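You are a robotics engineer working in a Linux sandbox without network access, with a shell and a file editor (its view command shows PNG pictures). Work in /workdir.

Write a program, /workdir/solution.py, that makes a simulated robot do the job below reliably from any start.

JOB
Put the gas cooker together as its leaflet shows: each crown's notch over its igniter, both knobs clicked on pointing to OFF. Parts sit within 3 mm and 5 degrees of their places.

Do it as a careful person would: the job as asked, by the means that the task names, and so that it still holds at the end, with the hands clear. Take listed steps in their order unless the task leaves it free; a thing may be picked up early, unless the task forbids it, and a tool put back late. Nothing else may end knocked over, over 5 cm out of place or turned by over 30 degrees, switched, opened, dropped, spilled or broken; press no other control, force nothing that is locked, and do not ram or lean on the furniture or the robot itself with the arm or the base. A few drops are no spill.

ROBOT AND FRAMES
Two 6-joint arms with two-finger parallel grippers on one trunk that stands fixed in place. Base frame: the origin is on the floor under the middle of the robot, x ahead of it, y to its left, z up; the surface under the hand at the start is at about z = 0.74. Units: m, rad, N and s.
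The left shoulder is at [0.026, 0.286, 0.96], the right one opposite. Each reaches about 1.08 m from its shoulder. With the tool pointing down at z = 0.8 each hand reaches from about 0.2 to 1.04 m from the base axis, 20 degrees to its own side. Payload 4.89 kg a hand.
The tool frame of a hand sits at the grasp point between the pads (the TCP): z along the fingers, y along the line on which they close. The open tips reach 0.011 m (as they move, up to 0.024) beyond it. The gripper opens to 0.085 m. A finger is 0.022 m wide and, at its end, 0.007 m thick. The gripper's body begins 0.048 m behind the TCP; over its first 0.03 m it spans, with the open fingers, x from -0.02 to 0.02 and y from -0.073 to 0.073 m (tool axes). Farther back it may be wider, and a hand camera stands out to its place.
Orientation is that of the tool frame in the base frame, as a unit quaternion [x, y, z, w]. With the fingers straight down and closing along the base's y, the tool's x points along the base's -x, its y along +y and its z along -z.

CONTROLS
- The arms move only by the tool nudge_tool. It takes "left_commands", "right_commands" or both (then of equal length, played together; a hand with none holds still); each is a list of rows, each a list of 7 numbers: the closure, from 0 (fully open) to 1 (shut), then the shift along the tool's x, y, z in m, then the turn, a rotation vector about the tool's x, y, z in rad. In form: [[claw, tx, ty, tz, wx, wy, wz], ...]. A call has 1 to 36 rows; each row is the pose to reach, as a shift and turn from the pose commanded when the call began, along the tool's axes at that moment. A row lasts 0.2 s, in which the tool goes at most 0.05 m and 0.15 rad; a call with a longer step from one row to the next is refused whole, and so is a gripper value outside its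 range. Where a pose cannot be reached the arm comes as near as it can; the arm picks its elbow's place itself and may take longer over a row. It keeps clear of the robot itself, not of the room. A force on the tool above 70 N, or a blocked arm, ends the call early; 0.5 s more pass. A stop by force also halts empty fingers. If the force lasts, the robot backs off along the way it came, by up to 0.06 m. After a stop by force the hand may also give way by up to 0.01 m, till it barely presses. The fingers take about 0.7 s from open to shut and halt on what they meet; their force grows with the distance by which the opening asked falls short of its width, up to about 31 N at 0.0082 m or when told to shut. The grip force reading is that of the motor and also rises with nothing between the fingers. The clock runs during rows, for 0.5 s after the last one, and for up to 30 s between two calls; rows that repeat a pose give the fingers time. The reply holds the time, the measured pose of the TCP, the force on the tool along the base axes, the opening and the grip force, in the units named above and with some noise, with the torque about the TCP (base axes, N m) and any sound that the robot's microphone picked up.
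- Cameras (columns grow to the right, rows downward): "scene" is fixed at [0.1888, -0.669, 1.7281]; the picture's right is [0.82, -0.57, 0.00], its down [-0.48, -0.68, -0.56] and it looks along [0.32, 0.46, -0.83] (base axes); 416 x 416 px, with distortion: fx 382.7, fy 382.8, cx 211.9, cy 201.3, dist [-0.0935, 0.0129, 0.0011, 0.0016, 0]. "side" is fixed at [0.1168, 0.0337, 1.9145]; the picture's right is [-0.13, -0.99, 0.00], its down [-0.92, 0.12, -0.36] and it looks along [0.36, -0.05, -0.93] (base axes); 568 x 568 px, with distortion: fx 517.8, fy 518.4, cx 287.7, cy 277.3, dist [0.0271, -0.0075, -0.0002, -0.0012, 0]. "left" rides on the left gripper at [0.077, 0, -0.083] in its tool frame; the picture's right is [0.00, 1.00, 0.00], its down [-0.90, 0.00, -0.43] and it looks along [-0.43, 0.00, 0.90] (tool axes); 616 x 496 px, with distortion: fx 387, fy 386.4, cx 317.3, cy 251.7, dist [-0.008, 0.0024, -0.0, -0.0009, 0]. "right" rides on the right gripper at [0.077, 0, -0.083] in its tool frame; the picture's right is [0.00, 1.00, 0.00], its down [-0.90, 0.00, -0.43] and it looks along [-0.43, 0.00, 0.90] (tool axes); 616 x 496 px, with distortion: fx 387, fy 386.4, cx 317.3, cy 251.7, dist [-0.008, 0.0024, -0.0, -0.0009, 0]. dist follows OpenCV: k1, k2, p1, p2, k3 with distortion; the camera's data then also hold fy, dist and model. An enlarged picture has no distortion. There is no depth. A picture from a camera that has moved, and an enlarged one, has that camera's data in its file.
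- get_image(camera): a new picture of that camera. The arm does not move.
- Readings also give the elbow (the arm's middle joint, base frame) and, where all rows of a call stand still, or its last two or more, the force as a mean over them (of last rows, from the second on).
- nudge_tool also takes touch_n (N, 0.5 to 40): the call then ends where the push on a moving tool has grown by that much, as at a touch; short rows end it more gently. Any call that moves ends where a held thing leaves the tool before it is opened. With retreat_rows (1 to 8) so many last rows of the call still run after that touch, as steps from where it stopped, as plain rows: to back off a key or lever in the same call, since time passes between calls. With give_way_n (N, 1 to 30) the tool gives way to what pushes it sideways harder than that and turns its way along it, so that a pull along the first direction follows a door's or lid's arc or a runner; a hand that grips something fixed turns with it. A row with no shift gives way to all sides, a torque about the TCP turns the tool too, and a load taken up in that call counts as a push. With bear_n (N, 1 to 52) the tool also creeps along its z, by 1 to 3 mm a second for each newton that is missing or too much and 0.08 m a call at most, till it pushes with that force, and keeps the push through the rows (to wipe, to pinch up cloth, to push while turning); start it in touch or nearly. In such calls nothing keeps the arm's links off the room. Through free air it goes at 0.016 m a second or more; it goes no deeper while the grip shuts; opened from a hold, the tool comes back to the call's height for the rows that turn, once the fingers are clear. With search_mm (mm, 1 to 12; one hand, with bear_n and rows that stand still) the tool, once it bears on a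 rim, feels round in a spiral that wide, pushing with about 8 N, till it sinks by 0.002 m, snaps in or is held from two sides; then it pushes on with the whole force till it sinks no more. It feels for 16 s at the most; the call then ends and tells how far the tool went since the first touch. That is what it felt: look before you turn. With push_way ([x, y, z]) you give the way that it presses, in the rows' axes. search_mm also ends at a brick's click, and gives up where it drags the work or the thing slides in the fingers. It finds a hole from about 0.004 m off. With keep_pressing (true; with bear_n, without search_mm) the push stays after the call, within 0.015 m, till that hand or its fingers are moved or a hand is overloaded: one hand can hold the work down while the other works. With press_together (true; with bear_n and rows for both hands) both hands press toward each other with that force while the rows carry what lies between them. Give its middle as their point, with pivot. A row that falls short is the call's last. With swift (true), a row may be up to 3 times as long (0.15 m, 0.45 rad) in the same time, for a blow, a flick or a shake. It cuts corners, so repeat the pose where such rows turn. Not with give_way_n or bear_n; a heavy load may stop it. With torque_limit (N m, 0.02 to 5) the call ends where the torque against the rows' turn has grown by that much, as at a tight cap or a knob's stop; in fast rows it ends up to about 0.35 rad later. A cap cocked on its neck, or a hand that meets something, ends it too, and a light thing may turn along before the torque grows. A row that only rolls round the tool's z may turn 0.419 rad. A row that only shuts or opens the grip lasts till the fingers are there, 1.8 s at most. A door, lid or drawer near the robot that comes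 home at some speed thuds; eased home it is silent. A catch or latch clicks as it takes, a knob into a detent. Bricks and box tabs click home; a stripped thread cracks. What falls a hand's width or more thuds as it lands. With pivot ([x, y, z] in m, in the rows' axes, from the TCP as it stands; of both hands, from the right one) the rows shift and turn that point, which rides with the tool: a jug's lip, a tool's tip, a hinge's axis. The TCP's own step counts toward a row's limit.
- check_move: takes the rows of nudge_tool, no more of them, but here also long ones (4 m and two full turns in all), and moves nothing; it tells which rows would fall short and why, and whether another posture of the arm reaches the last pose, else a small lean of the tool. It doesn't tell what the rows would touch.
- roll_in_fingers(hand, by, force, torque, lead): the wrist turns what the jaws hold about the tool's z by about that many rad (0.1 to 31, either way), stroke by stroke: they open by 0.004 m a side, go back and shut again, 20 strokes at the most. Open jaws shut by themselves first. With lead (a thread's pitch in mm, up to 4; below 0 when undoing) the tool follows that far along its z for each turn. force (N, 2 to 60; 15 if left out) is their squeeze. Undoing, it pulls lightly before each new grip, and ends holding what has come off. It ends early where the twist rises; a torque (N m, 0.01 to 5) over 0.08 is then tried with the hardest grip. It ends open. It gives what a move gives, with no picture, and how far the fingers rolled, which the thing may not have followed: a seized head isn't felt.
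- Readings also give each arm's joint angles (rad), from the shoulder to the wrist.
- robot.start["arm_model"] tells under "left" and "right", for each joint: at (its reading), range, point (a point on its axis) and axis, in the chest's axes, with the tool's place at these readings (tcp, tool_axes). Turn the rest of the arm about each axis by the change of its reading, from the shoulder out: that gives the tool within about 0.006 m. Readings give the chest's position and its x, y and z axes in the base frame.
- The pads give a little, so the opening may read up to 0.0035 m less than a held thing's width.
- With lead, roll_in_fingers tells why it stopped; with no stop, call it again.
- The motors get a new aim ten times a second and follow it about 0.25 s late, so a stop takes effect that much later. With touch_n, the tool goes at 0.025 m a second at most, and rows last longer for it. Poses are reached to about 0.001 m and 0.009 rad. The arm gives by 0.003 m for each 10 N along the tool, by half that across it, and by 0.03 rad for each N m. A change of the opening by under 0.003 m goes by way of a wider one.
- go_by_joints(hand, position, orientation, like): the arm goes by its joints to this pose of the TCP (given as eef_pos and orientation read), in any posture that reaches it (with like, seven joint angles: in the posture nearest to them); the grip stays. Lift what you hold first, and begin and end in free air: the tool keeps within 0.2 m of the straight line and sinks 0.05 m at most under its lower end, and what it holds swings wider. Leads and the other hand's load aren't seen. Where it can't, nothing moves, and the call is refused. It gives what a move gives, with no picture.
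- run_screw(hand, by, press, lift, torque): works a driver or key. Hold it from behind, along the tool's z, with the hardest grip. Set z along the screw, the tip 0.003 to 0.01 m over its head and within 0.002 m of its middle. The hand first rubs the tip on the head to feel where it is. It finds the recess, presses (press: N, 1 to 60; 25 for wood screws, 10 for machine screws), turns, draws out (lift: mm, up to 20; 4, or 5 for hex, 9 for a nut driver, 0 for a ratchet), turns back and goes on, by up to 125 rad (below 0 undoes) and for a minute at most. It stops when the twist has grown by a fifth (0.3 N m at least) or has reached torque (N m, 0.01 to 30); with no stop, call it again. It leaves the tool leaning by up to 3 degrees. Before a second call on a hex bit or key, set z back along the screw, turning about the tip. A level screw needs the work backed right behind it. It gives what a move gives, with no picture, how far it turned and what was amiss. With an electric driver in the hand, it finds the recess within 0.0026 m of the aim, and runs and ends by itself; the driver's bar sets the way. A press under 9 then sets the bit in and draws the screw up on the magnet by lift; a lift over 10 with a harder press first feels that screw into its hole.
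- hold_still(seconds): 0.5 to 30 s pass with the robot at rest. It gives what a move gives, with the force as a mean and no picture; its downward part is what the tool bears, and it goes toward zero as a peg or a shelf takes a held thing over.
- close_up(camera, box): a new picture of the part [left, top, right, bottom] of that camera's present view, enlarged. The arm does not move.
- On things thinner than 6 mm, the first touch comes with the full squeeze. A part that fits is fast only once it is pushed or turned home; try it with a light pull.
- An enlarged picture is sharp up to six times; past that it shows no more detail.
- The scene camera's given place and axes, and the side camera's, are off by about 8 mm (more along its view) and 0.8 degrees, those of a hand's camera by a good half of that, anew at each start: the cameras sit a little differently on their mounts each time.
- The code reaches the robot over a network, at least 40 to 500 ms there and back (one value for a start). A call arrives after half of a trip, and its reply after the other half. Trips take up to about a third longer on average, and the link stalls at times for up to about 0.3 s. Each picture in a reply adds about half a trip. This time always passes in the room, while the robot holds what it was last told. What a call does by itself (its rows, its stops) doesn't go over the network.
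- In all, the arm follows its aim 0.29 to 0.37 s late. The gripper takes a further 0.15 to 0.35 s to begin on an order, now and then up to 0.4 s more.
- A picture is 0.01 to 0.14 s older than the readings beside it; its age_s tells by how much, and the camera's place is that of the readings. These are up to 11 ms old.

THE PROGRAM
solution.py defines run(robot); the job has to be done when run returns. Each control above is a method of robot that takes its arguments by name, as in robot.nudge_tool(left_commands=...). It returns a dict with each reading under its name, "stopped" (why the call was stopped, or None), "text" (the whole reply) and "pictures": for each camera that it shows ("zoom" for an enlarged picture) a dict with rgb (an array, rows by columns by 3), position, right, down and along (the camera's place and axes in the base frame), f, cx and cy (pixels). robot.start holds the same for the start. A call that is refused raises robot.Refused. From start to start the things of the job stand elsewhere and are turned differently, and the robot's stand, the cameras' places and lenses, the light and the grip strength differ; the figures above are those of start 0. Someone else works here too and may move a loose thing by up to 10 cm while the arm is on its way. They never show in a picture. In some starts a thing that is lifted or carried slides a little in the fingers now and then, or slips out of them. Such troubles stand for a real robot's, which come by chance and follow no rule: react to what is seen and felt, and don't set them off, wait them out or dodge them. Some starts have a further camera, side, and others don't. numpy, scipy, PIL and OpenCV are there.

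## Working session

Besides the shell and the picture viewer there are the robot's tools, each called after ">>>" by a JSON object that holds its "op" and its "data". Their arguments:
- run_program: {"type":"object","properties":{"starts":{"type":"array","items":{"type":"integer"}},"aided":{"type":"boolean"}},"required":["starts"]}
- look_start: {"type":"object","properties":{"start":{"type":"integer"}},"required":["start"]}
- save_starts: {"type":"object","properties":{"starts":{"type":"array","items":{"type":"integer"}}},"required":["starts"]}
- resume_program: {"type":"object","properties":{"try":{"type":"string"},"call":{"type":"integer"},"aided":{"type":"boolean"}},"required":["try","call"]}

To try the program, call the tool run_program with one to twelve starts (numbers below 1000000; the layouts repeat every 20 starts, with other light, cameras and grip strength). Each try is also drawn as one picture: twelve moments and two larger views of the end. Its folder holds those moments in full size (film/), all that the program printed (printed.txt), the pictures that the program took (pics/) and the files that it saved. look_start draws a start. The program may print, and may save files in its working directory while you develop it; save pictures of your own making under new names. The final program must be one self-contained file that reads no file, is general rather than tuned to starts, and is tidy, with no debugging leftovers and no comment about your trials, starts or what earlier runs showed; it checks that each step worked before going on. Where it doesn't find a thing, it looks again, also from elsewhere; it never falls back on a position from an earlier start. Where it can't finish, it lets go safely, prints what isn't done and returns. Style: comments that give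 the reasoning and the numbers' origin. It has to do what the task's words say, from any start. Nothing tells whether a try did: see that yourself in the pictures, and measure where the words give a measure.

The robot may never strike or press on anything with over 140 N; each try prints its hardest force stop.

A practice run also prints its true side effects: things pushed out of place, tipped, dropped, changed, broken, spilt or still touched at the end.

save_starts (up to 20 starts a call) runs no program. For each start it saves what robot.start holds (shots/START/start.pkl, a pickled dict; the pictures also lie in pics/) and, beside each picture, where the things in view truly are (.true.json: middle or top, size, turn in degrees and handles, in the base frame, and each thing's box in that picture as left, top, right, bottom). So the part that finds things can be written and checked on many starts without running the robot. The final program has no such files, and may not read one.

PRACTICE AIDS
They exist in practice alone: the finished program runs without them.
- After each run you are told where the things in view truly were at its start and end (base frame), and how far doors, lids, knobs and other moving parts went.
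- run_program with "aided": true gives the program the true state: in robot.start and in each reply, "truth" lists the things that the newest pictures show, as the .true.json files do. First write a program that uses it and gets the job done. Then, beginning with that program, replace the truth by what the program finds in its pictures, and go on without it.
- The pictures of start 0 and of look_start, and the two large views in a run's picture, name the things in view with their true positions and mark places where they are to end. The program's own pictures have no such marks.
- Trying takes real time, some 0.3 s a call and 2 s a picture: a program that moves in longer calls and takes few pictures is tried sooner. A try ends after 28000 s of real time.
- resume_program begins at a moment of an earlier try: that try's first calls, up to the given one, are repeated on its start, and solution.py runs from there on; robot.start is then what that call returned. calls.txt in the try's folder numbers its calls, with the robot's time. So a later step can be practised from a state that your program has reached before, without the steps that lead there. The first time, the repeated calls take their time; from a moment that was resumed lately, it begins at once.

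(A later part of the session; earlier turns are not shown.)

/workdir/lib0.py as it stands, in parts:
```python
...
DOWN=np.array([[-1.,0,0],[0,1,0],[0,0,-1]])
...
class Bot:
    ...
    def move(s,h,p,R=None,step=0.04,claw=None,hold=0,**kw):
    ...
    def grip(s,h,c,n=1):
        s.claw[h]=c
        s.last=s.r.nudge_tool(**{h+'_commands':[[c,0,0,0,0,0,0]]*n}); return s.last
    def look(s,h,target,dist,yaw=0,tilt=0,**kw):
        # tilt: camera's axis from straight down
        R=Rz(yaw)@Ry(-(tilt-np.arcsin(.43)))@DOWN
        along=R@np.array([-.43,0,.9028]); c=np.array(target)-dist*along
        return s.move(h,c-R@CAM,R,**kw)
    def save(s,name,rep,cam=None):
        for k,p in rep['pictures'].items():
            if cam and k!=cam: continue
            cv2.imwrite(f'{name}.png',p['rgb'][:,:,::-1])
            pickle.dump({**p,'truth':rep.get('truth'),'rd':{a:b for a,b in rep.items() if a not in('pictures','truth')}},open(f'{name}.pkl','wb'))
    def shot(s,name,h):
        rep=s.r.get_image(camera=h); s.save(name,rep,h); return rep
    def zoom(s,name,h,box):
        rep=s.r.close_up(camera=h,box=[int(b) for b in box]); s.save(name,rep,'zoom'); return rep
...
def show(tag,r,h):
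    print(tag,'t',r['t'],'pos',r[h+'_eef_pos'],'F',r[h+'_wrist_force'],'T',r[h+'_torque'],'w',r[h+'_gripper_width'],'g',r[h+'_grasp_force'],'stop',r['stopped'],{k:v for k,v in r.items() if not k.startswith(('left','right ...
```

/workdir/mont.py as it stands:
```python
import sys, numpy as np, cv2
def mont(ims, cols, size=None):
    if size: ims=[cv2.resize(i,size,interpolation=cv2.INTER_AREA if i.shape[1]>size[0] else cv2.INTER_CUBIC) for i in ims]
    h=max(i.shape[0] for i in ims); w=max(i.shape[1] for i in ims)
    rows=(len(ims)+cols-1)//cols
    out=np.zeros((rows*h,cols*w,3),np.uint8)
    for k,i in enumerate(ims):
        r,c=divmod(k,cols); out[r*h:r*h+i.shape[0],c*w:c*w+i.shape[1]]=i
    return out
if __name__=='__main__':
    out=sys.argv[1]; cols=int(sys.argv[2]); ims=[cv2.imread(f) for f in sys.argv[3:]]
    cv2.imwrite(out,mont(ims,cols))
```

```bash
cd /workdir; ls runs/003_start0 runs/003_start0/pics | head -100; head -c 1500 runs/003_start0/printed.txt; head -5 runs/003_start0/calls.txt
```

```text
runs/003_start0:
Lcap_0.pkl
Lcap_0.png
Lcap_1.pkl
Lcap_1.png
Lcr_0.pkl
Lcr_0.png
Lcr_1.pkl
Lcr_1.png
Lpan_0.pkl
Lpan_0.png
Lpan_1.pkl
Lpan_1.png
bL_0.pkl
bL_0.png
bL_1.pkl
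bL_1.png
bS_0.pkl
bS_0.png
bS_1.pkl
bS_1.png
body.pkl
body.png
calls.txt
film
film.png
grid_0.pkl
grid_0.png
grid_1.pkl
grid_1.png
kL_0.pkl
kL_0.png
kL_1.pkl
kL_1.png
kS_0.pkl
kS_0.png
kS_1.pkl
kS_1.png
knob_0.pkl
knob_0.png
knob_1.pkl
knob_1.png
leaf.pkl
leaf.png
leaf_00.pkl
leaf_00.png
leaf_01.pkl
leaf_01.png
leaf_02.pkl
leaf_02.png
leaf_03.pkl
leaf_03.png
leaf_10.pkl
leaf_10.png
leaf_11.pkl
leaf_11.png
leaf_12.pkl
leaf_12.png
leaf_13.pkl
leaf_13.png
pics
printed.txt
solution.py

runs/003_start0/pics:
000_left.json
000_left.png
000_right.json
000_right.png
000_scene.json
000_scene.png
000_side.json
000_side.png
003_right.json
003_right.png
004_zoom.json
004_zoom.png
005_zoom.json
005_zoom.png
006_zoom.json
006_zoom.png
008_zoom.json
008_zoom.png
009_zoom.json
009_zoom.png
010_zoom.json
010_zoom.png
011_zoom.json
011_zoom.png
012_zoom.json
012_zoom.png
014_right.json
014_right.png
017_zoom.json
017_zoom.png
019_zoom.json
019_zoom.png
022_zoom.json
022_zoom.png
024_zoom.json
[{'name': 'cooker body', 'centre': [0.504, -0.07, 0.788], 'size': [0.376, 0.272, 0.096], 'yaw': -90.0, 'tilt': 0, 'foot_top_z': [0.74, 0.836]}, {'name': 'large drip pan', 'centre': [0.413, -0.48, 0.756], 'size': [0.108, 0.108, 0.016], 'yaw': -57.0, 'tilt': 0, 'foot_top_z': [0.748, 0.764]}, {'name': 'large burner crown', 'centre': [0.501, -0.349, 0.76], 'size': [0.057, 0.057, 0.024], 'yaw': 137.0, 'tilt': 0, 'foot_top_z': [0.748, 0.772]}, {'name': 'large cooker ring cap', 'centre': [0.595, -0.349, 0.756], 'size': [0.059, 0.059, 0.016], 'yaw': -21.0, 'tilt': 0, 'foot_top_z': [0.748, 0.764]}, {'name': 'square cooker grid', 'centre': [0.645, -0.504, 0.772], 'size': [0.143, 0.143, 0.056], 'yaw': 78.0, 'tilt': 3, 'foot_top_z': [0.74, 0.804]}, {'name': 'small drip pan', 'centre': [0.382, 0.323, 0.756], 'size':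 [0.096, 0.096, 0.016], 'yaw': -170.0, 'tilt': 0, 'foot_top_z': [0.748, 0.764]}, {'name': 'small burner crown', 'centre': [0.519, 0.18, 0.76], 'size': [0.045, 0.045, 0.024], 'yaw': -26.0, 'tilt': 0, 'foot_top_z': [0.748, 0.772]}, {'name': 'small cooker ring cap', 'centre': [0.691, 0.207, 0.756], 'size': [0.047, 0.047, 0.016], 'yaw': 80.0, 'tilt': 0, 'foot_top_z': [0.748, 0.764]}, {'name': 'square cooker grid', 'centre': [0.643, 0.394, 0.772], 'size': [0.143, 0.143, 0.056], 'yaw': 156.0, 'tilt': 3, 'foot_top_z': [0.74, 0.804]}, {'name': 'gas knob', 'centre': [0.677, 0.039, 0.754], 'size': [0.036, 0.036, 0.028], 'yaw': -94.0, 'tilt': 0, 'foot_top_z': [0.74, 0.768]}, {'name': 'gas1 2.4 s nudge_tool
2 4.3 s nudge_tool
3 4.5 s get_image
4 4.7 s close_up
5 4.9 s close_up
```

```bash
cd /workdir; R=runs/003_start0; python3 -c "
import cv2
from mont import mont
R='$R'
cv2.imwrite('v/leaf.png',mont([cv2.imread(f'{R}/leaf_{j}{i}.png')[::-1,::-1] for j in (1,0) for i in (3,2,1,0)],4))
cv2.imwrite('v/p1.png',mont([cv2.imread(f'{R}/{n}_{k}.png') for k in (0,1) for n in ('bL','bS','kL')],3))
cv2.imwrite('v/p2.png',mont([cv2.imread(f'{R}/{n}_{k}.png') for k in (0,1) for n in ('Lcr','Lcap','knob')],3))
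cv2.imwrite('v/p3.png',mont([cv2.imread(f'{R}/{n}_{k}.png') for k in (0,1) for n in ('Lpan','grid')]+[cv2.imread(f'{R}/body.png'),cv2.imread(f'{R}/leaf.png')[::-1,::-1]],3))
"
```

```text
(no output)
```

View /workdir/v/leaf.png

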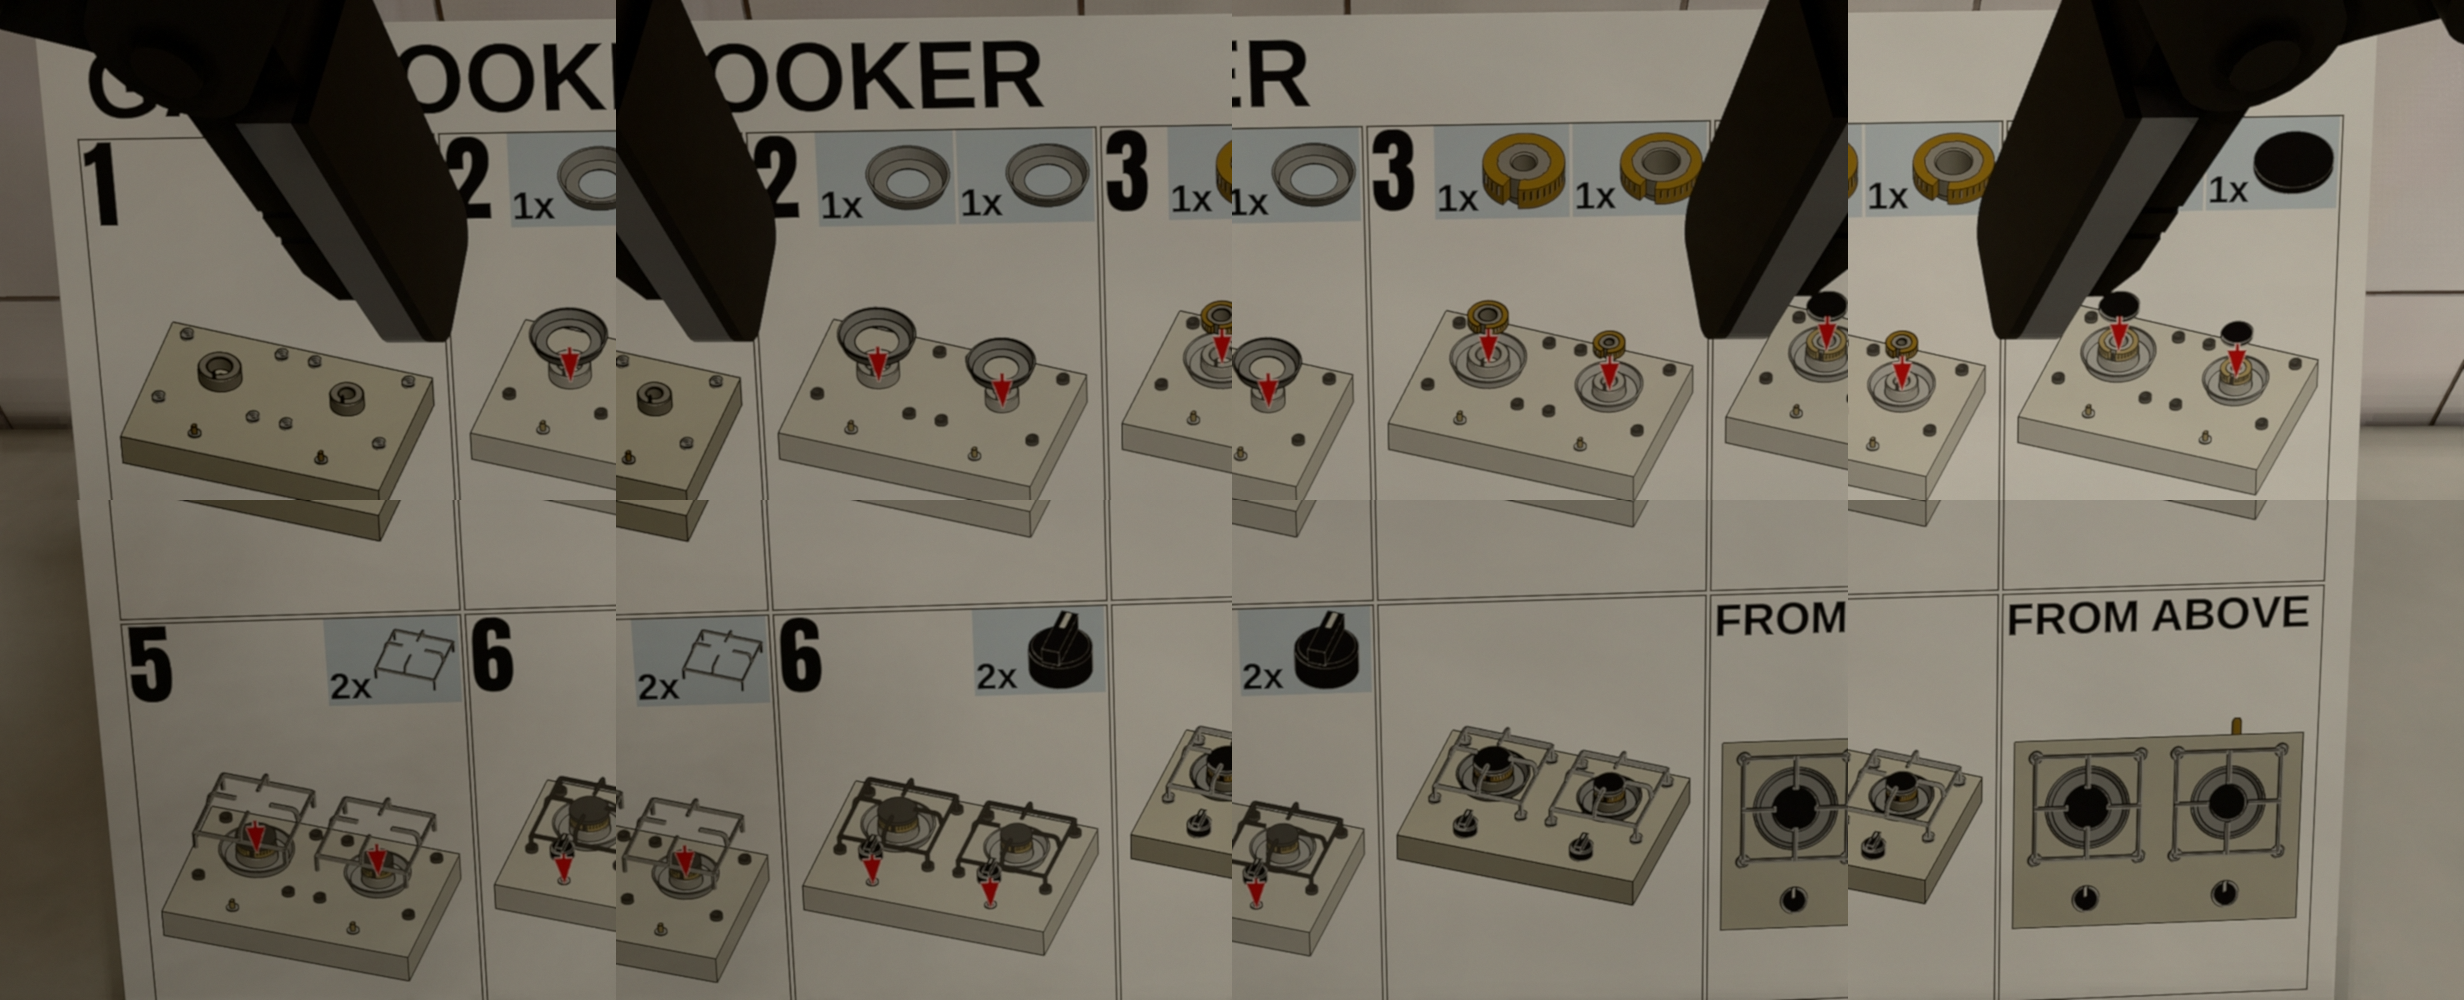

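View /workdir/v/p1.png

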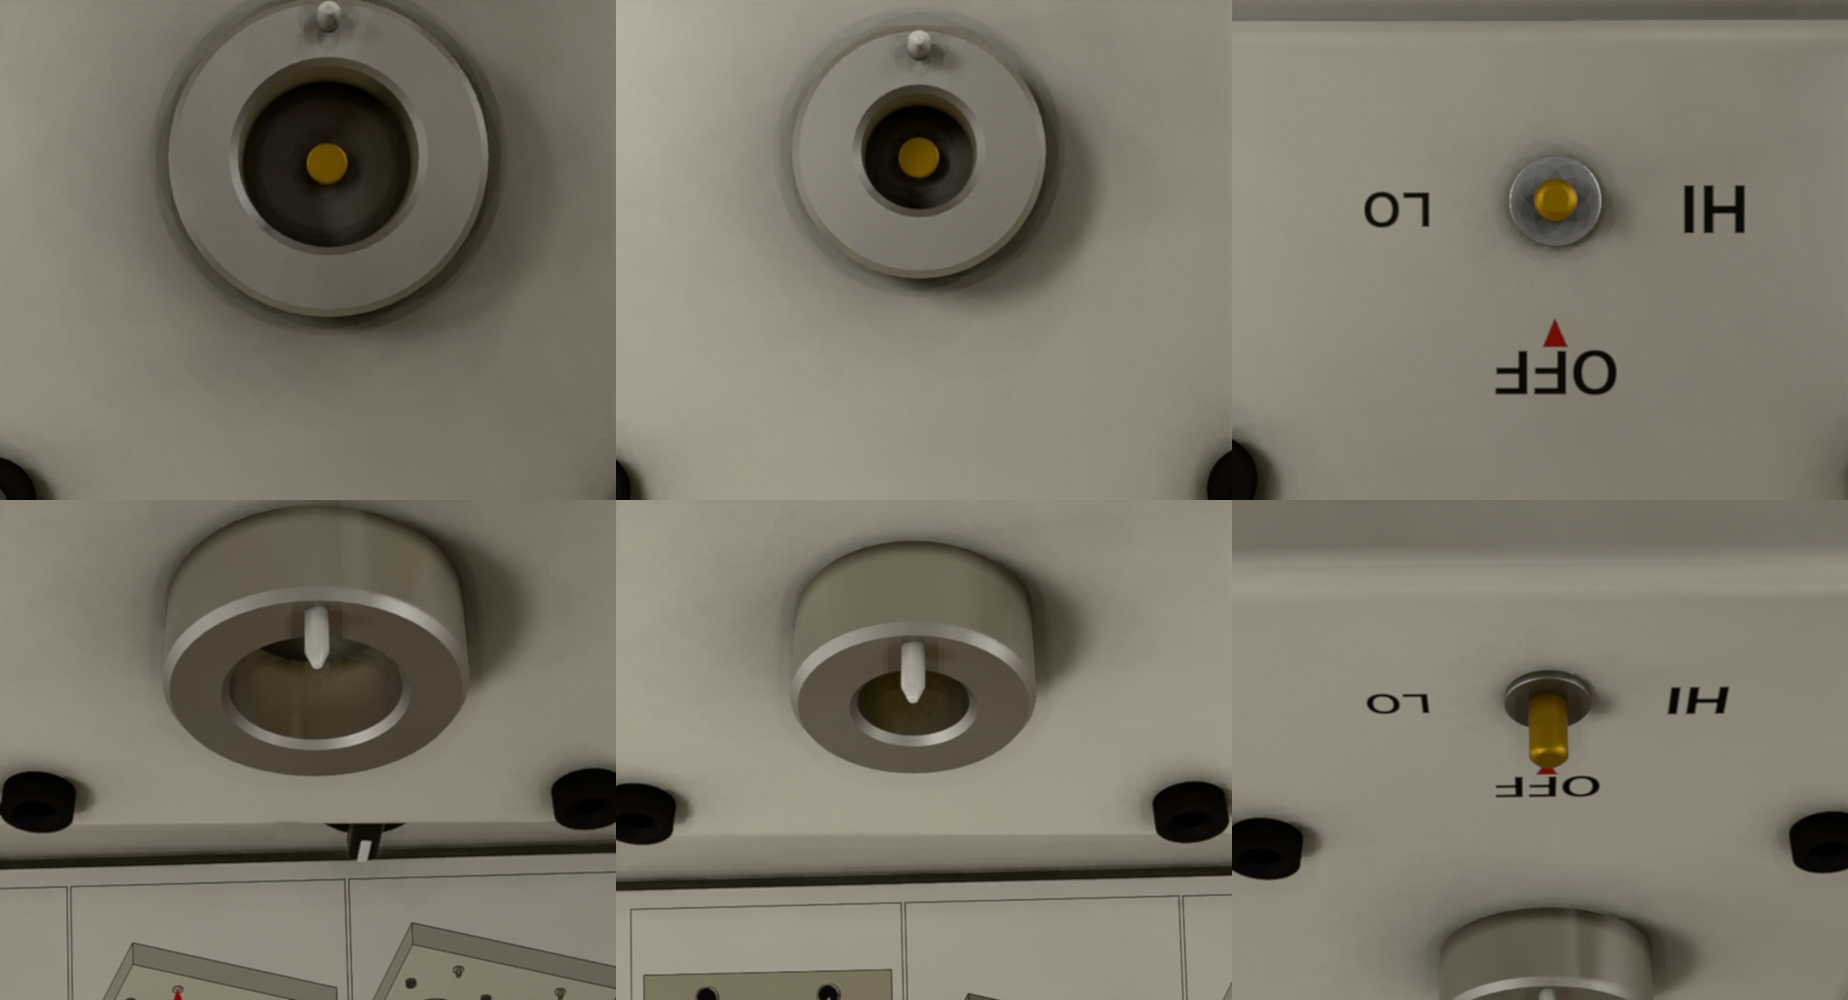

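View /workdir/v/p2.png

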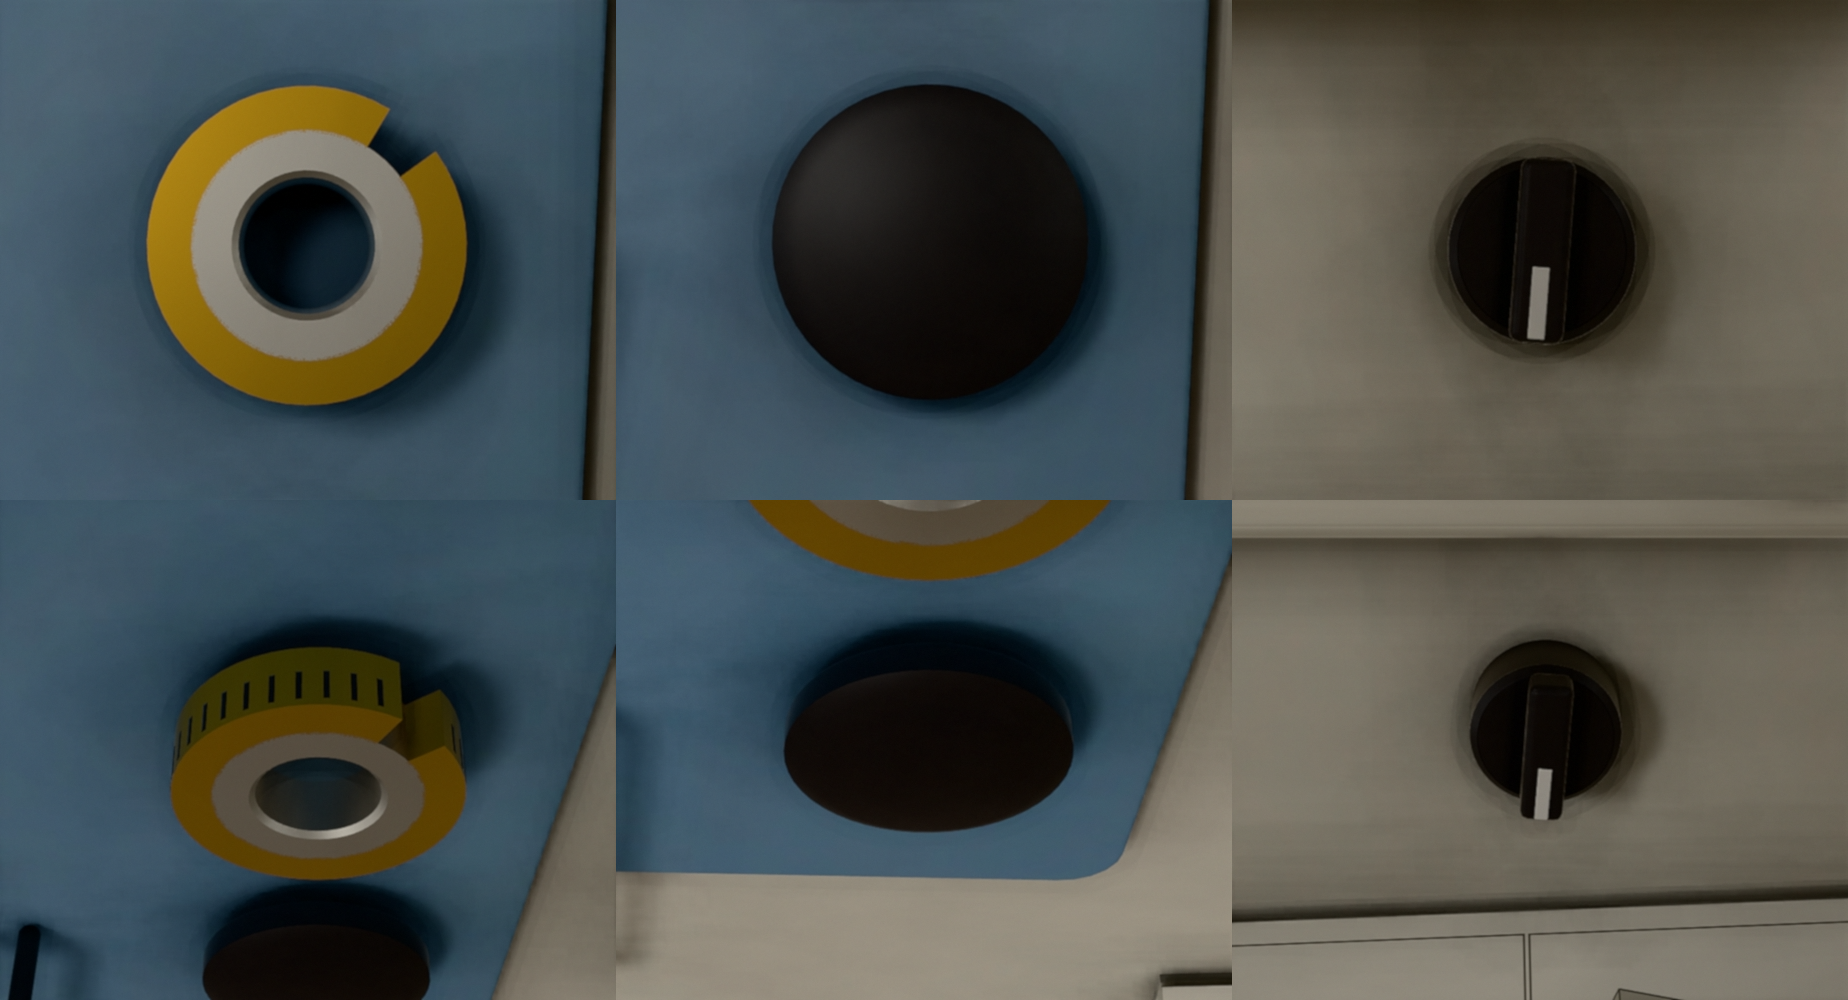

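View /workdir/v/p3.png

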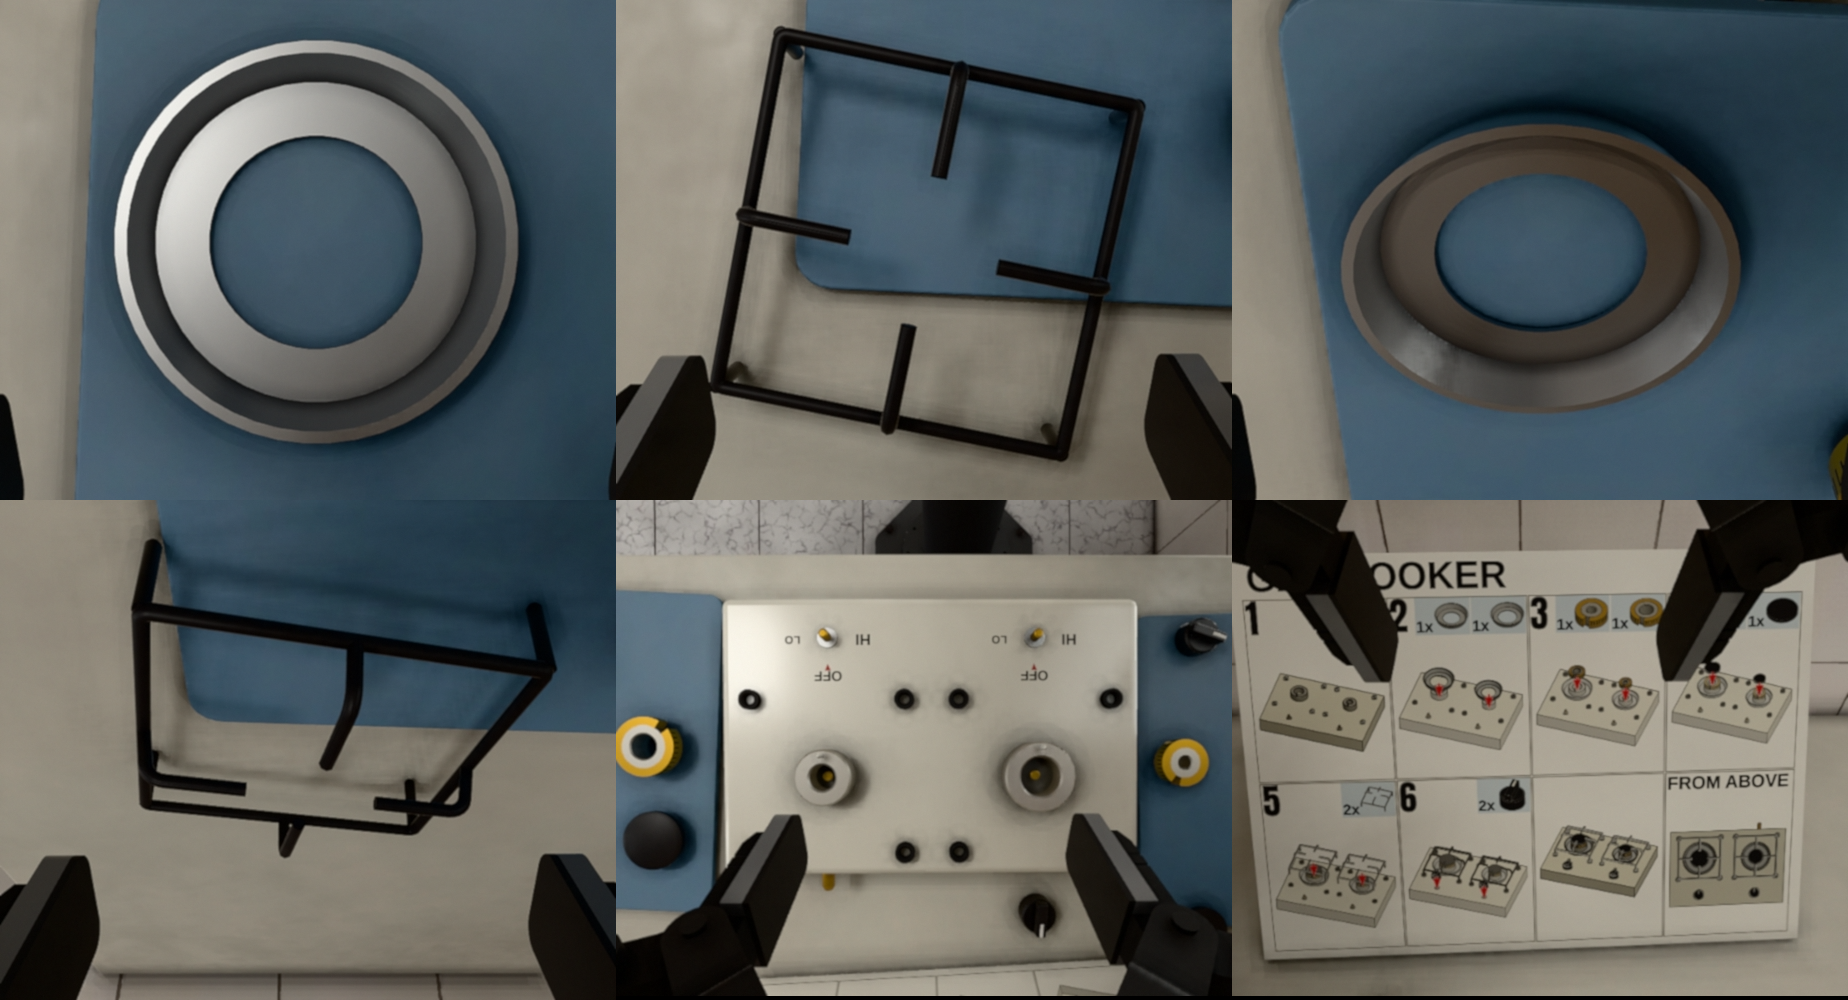

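```bash
cd /workdir; cat > ex2.py <<'E'
def run(robot):
    b=Bot(robot)
    C=[0.50,-0.07,0.80]
    for h,o,s in (('right','left',-1),('left','right',1)):
        b.move(o,[0.42,-s*0.47,1.08],DOWN)
        for k,(yaw,tilt,d) in enumerate([(0,0,.33),(0,25,.33),(0,45,.33),(70,25,.33),(110,10,.3),(-70,25,.33),(-110,10,.3),(0,-15,.3),(40,20,.4),(-40,20,.24)]):
            r=b.look(h,C,d,np.radians(yaw),np.radians(tilt),hold=2)
            show(f'{h}{k}',r,h)
            b.shot(f'cal_{h}{k}',h)
        b.move(h,[0.45,s*0.2,1.05],DOWN)
        if h=='right':
            for nm,p in [('bL',[0.528,0.022,0.82]),('bS',[0.528,-0.162,0.82]),('kL',[0.40,0.022,0.81]),('so',[0.46,-0.07,0.805])]:
                for k,(tilt,yaw,d) in enumerate([(0,0,0.2),(55,0,0.24),(55,80,0.24)]):
                    b.look('right',p,d,np.radians(yaw),np.radians(tilt),hold=2)
                    w={'kL':42}.get(nm,75)
                    b.zoom(f'{nm}_{k}','right',[317-w,251-w,317+w,251+w])
            b.move(h,[0.45,s*0.2,1.05],DOWN)
            for c in (0,0.2,0.4,0.6,0.8,1.0):
                r=b.grip(h,c); show('grip',r,h); b.shot(f'fing_{int(c*10)}',h)
            b.grip(h,0)
E
cat lib0.py ex2.py > solution.py
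```

```text
(no output)
```

>>> {"op": "run_program", "data": {"starts": [0]}}

```text
start 0: the program ran to its end; ended at 127 s after 82 calls; force stops 0; side effects: none; picture: runs/004_start0/film.png
truly, at the start (base frame, m): cooker body middle [0.504, -0.07, 0.788], turned -90.0 degrees; large drip pan middle [0.413, -0.48, 0.756], turned -57.0 degrees; large burner crown middle [0.501, -0.349, 0.76], turned 137.0 degrees; large cooker ring cap middle [0.595, -0.349, 0.756], turned -21.0 degrees; square cooker grid middle [0.645, -0.504, 0.772], turned 78.0 degrees; small drip pan middle [0.382, 0.323, 0.756], turned -170.0 degrees; small burner crown middle [0.519, 0.18, 0.76], turned -26.0 degrees; small cooker ring cap middle [0.691, 0.207, 0.756], turned 80.0 degrees; square cooker grid middle [0.643, 0.394, 0.772], turned 156.0 degrees; gas knob middle [0.677, 0.039, 0.754], turned -94.0 degrees; gas knob middle [0.392, 0.201, 0.762], turned -20.0 degrees; parts board middle [0.528, 0.276, 0.744], turned -88.0 degrees; gas cooker leaflet middle [0.833, -0.062, 0.873], turned -87.0 degrees; parts board middle [0.503, -0.421, 0.744], turned -93.0 degrees
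truly, at the end (base frame, m): cooker body middle [0.504, -0.07, 0.788], turned -90.0 degrees; large drip pan middle [0.413, -0.48, 0.756], turned -57.0 degrees; large burner crown middle [0.501, -0.349, 0.76], turned 137.0 degrees; large cooker ring cap middle [0.595, -0.349, 0.756], turned -21.0 degrees; square cooker grid middle [0.645, -0.504, 0.772], turned 78.0 degrees; small drip pan middle [0.382, 0.323, 0.756], turned -170.0 degrees; small burner crown middle [0.519, 0.18, 0.76], turned -26.0 degrees; small cooker ring cap middle [0.691, 0.207, 0.756], turned 80.0 degrees; square cooker grid middle [0.643, 0.394, 0.772], turned 156.0 degrees; gas knob middle [0.677, 0.039, 0.754], turned -94.0 degrees; gas knob middle [0.392, 0.201, 0.762], turned -20.0 degrees; parts board middle [0.528, 0.276, 0.744], turned -88.0 degrees; parts board middle [0.503, -0.421, 0.744], turned -93.0 degrees
 [0.02, 0.0, 0.0] w 0.085 g 0.0 stop None {}
right4 t 14.9 pos [0.499, -0.0704, 0.9944] F [-0.6, 0.6, -0.4] T [-0.03, 0.01, -0.04] w 0.085 g 0.0 stop None {}
right5 t 18.7 pos [0.4886, -0.0377, 1.0059] F [-0.9, 0.1, -0.1] T [0.01, 0.01, 0.03] w 0.085 g 0.1 stop None {}
right6 t 19.9 pos [0.4875, -0.0371, 1.006] F [0.1, -1.1, -0.3] T [-0.03, -0.01, -0.02] w 0.085 g 0.0 stop None {}
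right7 t 21.0 pos [0.488, -0.0361, 1.0059] F [-0.2, 0.3, 0.7] T [-0.03, -0.01, 0.0] w 0.085 g 0.0 stop None {}
right8 t 27.0 pos [0.4478, -0.1143, 1.0851] F [-1.1, -0.5, -0.3] T [-0.01, 0.01, -0.01] w 0.085 g 0.0 stop None {}
right9 t 30.6 pos [0.49, -0.0621, 0.9353] F [-0.2, -0.6, 0.1] T [-0.02, 0.01, 0.04] w 0.085 g 0.0 stop None {}
grip t 78.1 pos [0.4514, -0.1991, 1.0509] F [-0.9, 0.5, -0.4] T [0.03, 0.04, 0.02] w 0.085 g 0.0 stop None {}
grip t 79.6 pos [0.4514, -0.1991, 1.0509] F [-0.4, -0.8, 0.8] T [0.0, 0.0, -0.02] w 0.0686 g 0.1 stop None {}
grip t 81.4 pos [0.4514, -0.1991, 1.051] F [-0.1, 0.3, 0.3] T [0.01, 0.0, -0.03] w 0.0512 g 0.1 stop None {}
grip t 83.0 pos [0.4514, -0.1991, 1.0509] F [0.5, -0.2, -0.4] T [-0.02, -0.03, 0.01] w 0.0343 g 0.1 stop None {}
grip t 84.9 pos [0.4514, -0.1991, 1.051] F [0.4, 0.3, -0.3] T [0.0, -0.02, 0.03] w 0.017 g 0.0 stop None {}
grip t 86.5 pos [0.4514, -0.1991, 1.051] F [0.6, 0.6, -0.5] T [0.03, 0.0, 0.01] w 0.0002 g 22.9 stop None {}
left0 t 94.5 pos [0.5322, -0.0685, 1.0212] F [0.2, -0.1, 0.9] T [0.04, -0.01, -0.04] w 0.085 g 0.1 stop None {}
left1 t 96.7 pos [0.4372, -0.0706, 1.0169] F [-0.2, -0.4, 0.1] T [0.02, 0.0, -0.02] w 0.085 g 0.2 stop None {}
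left2 t 98.7 pos [0.3662, -0.0699, 0.9801] F [-0.2, 0.2, 0.5] T [-0.02, 0.03, -0.03] w 0.085 g 0.0 stop None {}
left3 t 102.0 pos [0.4802, -0.1295, 1.0151] F [0.3, 0.2, 0.1] T [-0.01, -0.01, 0.0] w 0.085 g 0.0 stop None {}
left4 t 104.6 pos [0.4986, -0.0706, 0.9956] F [0.2, 0.8, 0.0] T [0.01, 0.02, -0.03] w 0.085 g 0.1 stop None {}
left5 t 111.0 pos [0.4792, -0.0105, 1.015] F [-0.9, -0.3, 0.2] T [0.02, 0.03, -0.01] w 0.085 g 0.1 stop None {}
left6 t 113.6 pos [0.5003, -0.0693, 0.9943] F [-0.1, -0.3, -0.6] T [0.0, -0.02, 0.04] w 0.085 g 0.1 stop None {}
left7 t 118.1 pos [0.5817, -0.0705, 0.9771] F [0.1, -0.3, -0.8] T [0.01, 0.04, 0.01] w 0.085 g 0.0 stop None {}
left8 t 121.1 pos [0.4483, -0.1137, 1.0865] F [0.2, -0.3, -0.3] T [0.0, 0.01, -0.01] w 0.085 g 0.1 stop None {}
left9 t 124.7 pos [0.4899, -0.0617, 0.9349] F [-0.5, -0.4, 0.2] T [-0.03, -0.01, 0.02] w 0.085 g 0.0 stop None {}
```

```bash
cd /workdir; cat > ba.py <<'E'
import pickle,glob,numpy as np,cv2
from scipy.optimize import least_squares
from scipy.spatial.transform import Rotation as Rot
from scipy import ndimage as ni
def proj(p,P,he):
    Rc=np.stack([p['right'],p['down'],p['along']],1)
    u,s,vt=np.linalg.svd(Rc);Rc=u@vt
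    c=p['position']+Rc@he[:3]; Rc=Rc@Rot.from_rotvec(he[3:6]).as_matrix()
    d=(np.atleast_2d(P)-c)@Rc; x=d[:,0]/d[:,2]; y=d[:,1]/d[:,2]
    if 'dist' in p:
        k1,k2,p1,p2,k3=p['dist']; r2=x*x+y*y; f=1+k1*r2+k2*r2*r2
        x,y=x*f+2*p1*x*y+p2*(r2+2*x*x), y*f+p1*(r2+2*y*y)+2*p2*x*y
    return np.stack([p['cx']+p['f']*x,p['cy']+p.get('fy',p['f'])*y],1)
def blobs(p):
    g=p['rgb'].astype(np.float32).mean(2)
    bg=cv2.morphologyEx(g,cv2.MORPH_CLOSE,np.ones((45,45)))
    m=g<0.45*bg
    m=ni.binary_fill_holes(m)
    n,l,st,c=cv2.connectedComponentsWithStats(m.astype(np.uint8))
    return [(c[i],st[i]) for i in range(1,n) if 100<st[i,4]<1600 and st[i,4]>0.68*st[i,2]*st[i,3] and st[i,0]>0 and st[i,1]>0 and st[i,0]+st[i,2]<616]
if __name__=='__main__':
  S0=np.array([[x,-0.07+y,0.804] for x in (0.46,0.594) for y in(-0.159,-0.025,0.025,0.159)])
  obs=[]
  for hi,h in enumerate(('right','left')):
    for k in range(10):
        p=pickle.load(open(f'runs/004_start0/cal_{h}{k}.pkl','rb'))
        uv=proj(p,S0,np.zeros(6)); B=blobs(p)
        for j in range(8):
            d=[np.linalg.norm(b[0]-uv[j]) for b in B]
            if min(d)<18: obs.append((hi,p,j,B[int(np.argmin(d))][0],k))
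  print(len(obs))
  def res(x):
    S=x[12:].reshape(8,3)
    return np.concatenate([proj(p,S[j],x[6*hi:6*hi+6])[0]-uv for hi,p,j,uv,k in obs])
  r=least_squares(res,np.r_[np.zeros(12),S0.ravel()],loss='soft_l1',f_scale=.3)
  np.set_printoptions(precision=5,suppress=True)
  print(r.x[:6],r.x[6:12]);print(r.x[12:].reshape(8,3));e=res(r.x).reshape(-1,2);print(np.median(abs(e)),e.std())
  for hi in (0,1):
    for k in range(10):
        ee=np.array([e[i] for i,o in enumerate(obs) if o[0]==hi and o[4]==k]); print(hi,k,len(ee),ee.mean(0).round(2),ee.std(0).round(2))
  np.save('he0.npy',r.x[:12])
E
python3 ba.py; R=runs/004_start0; python3 -c "
import cv2
from mont import mont
R='$R'
cv2.imwrite('v/p1.png',mont([cv2.imread(f'{R}/{n}_{k}.png') for n in ('kL','so') for k in (0,1,2)],3))
"
```

```text
126
[-0.00148  0.00008 -0.01376 -0.01068  0.00558 -0.00717] [ 0.00182  0.00133 -0.00934  0.00312  0.01374 -0.01356]
[[ 0.46158 -0.23299  0.80519]
 [ 0.46013 -0.0943   0.80511]
 [ 0.45966 -0.04528  0.80497]
 [ 0.45834  0.09332  0.80524]
 [ 0.60018 -0.23163  0.80545]
 [ 0.59932 -0.0931   0.80491]
 [ 0.59902 -0.04404  0.80458]
 [ 0.59947  0.09759  0.80129]]
0.45422382028463915 1.0933546579848281
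0 0 6 [0.38 0.13] [0.21 0.05]
0 1 6 [ 0.33 -0.04] [0.17 0.18]
0 2 6 [ 1.2  -0.16] [0.39 0.45]
0 3 8 [-0.59  0.61] [0.22 0.53]
0 4 6 [-1.4   0.24] [0.3 0.4]
0 5 6 [-0.15 -0.23] [0.09 0.12]
0 6 6 [-0.   -0.27] [0.16 0.16]
0 7 6 [-0.3  -0.12] [0.26 0.13]
0 8 7 [-0.1   0.27] [0.26 0.13]
0 9 6 [ 1.4  -0.83] [1.05 0.77]
1 0 6 [-0.79 -0.18] [0.36 0.14]
1 1 6 [-0.17 -0.35] [0.21 0.47]
1 2 6 [0.12 0.16] [0.07 0.28]
1 3 8 [ 1.95 -0.88] [0.4  0.29]
1 4 6 [3.23 0.02] [0.39 0.29]
1 5 8 [-0.83  2.14] [0.56 0.85]
1 6 6 [0.62 3.21] [0.35 0.65]
1 7 6 [-0.87 -0.32] [0.62 0.38]
1 8 7 [ 0.23 -0.36] [0.44 0.56]
1 9 4 [-0.61  0.5 ] [0.48 0.48]
```

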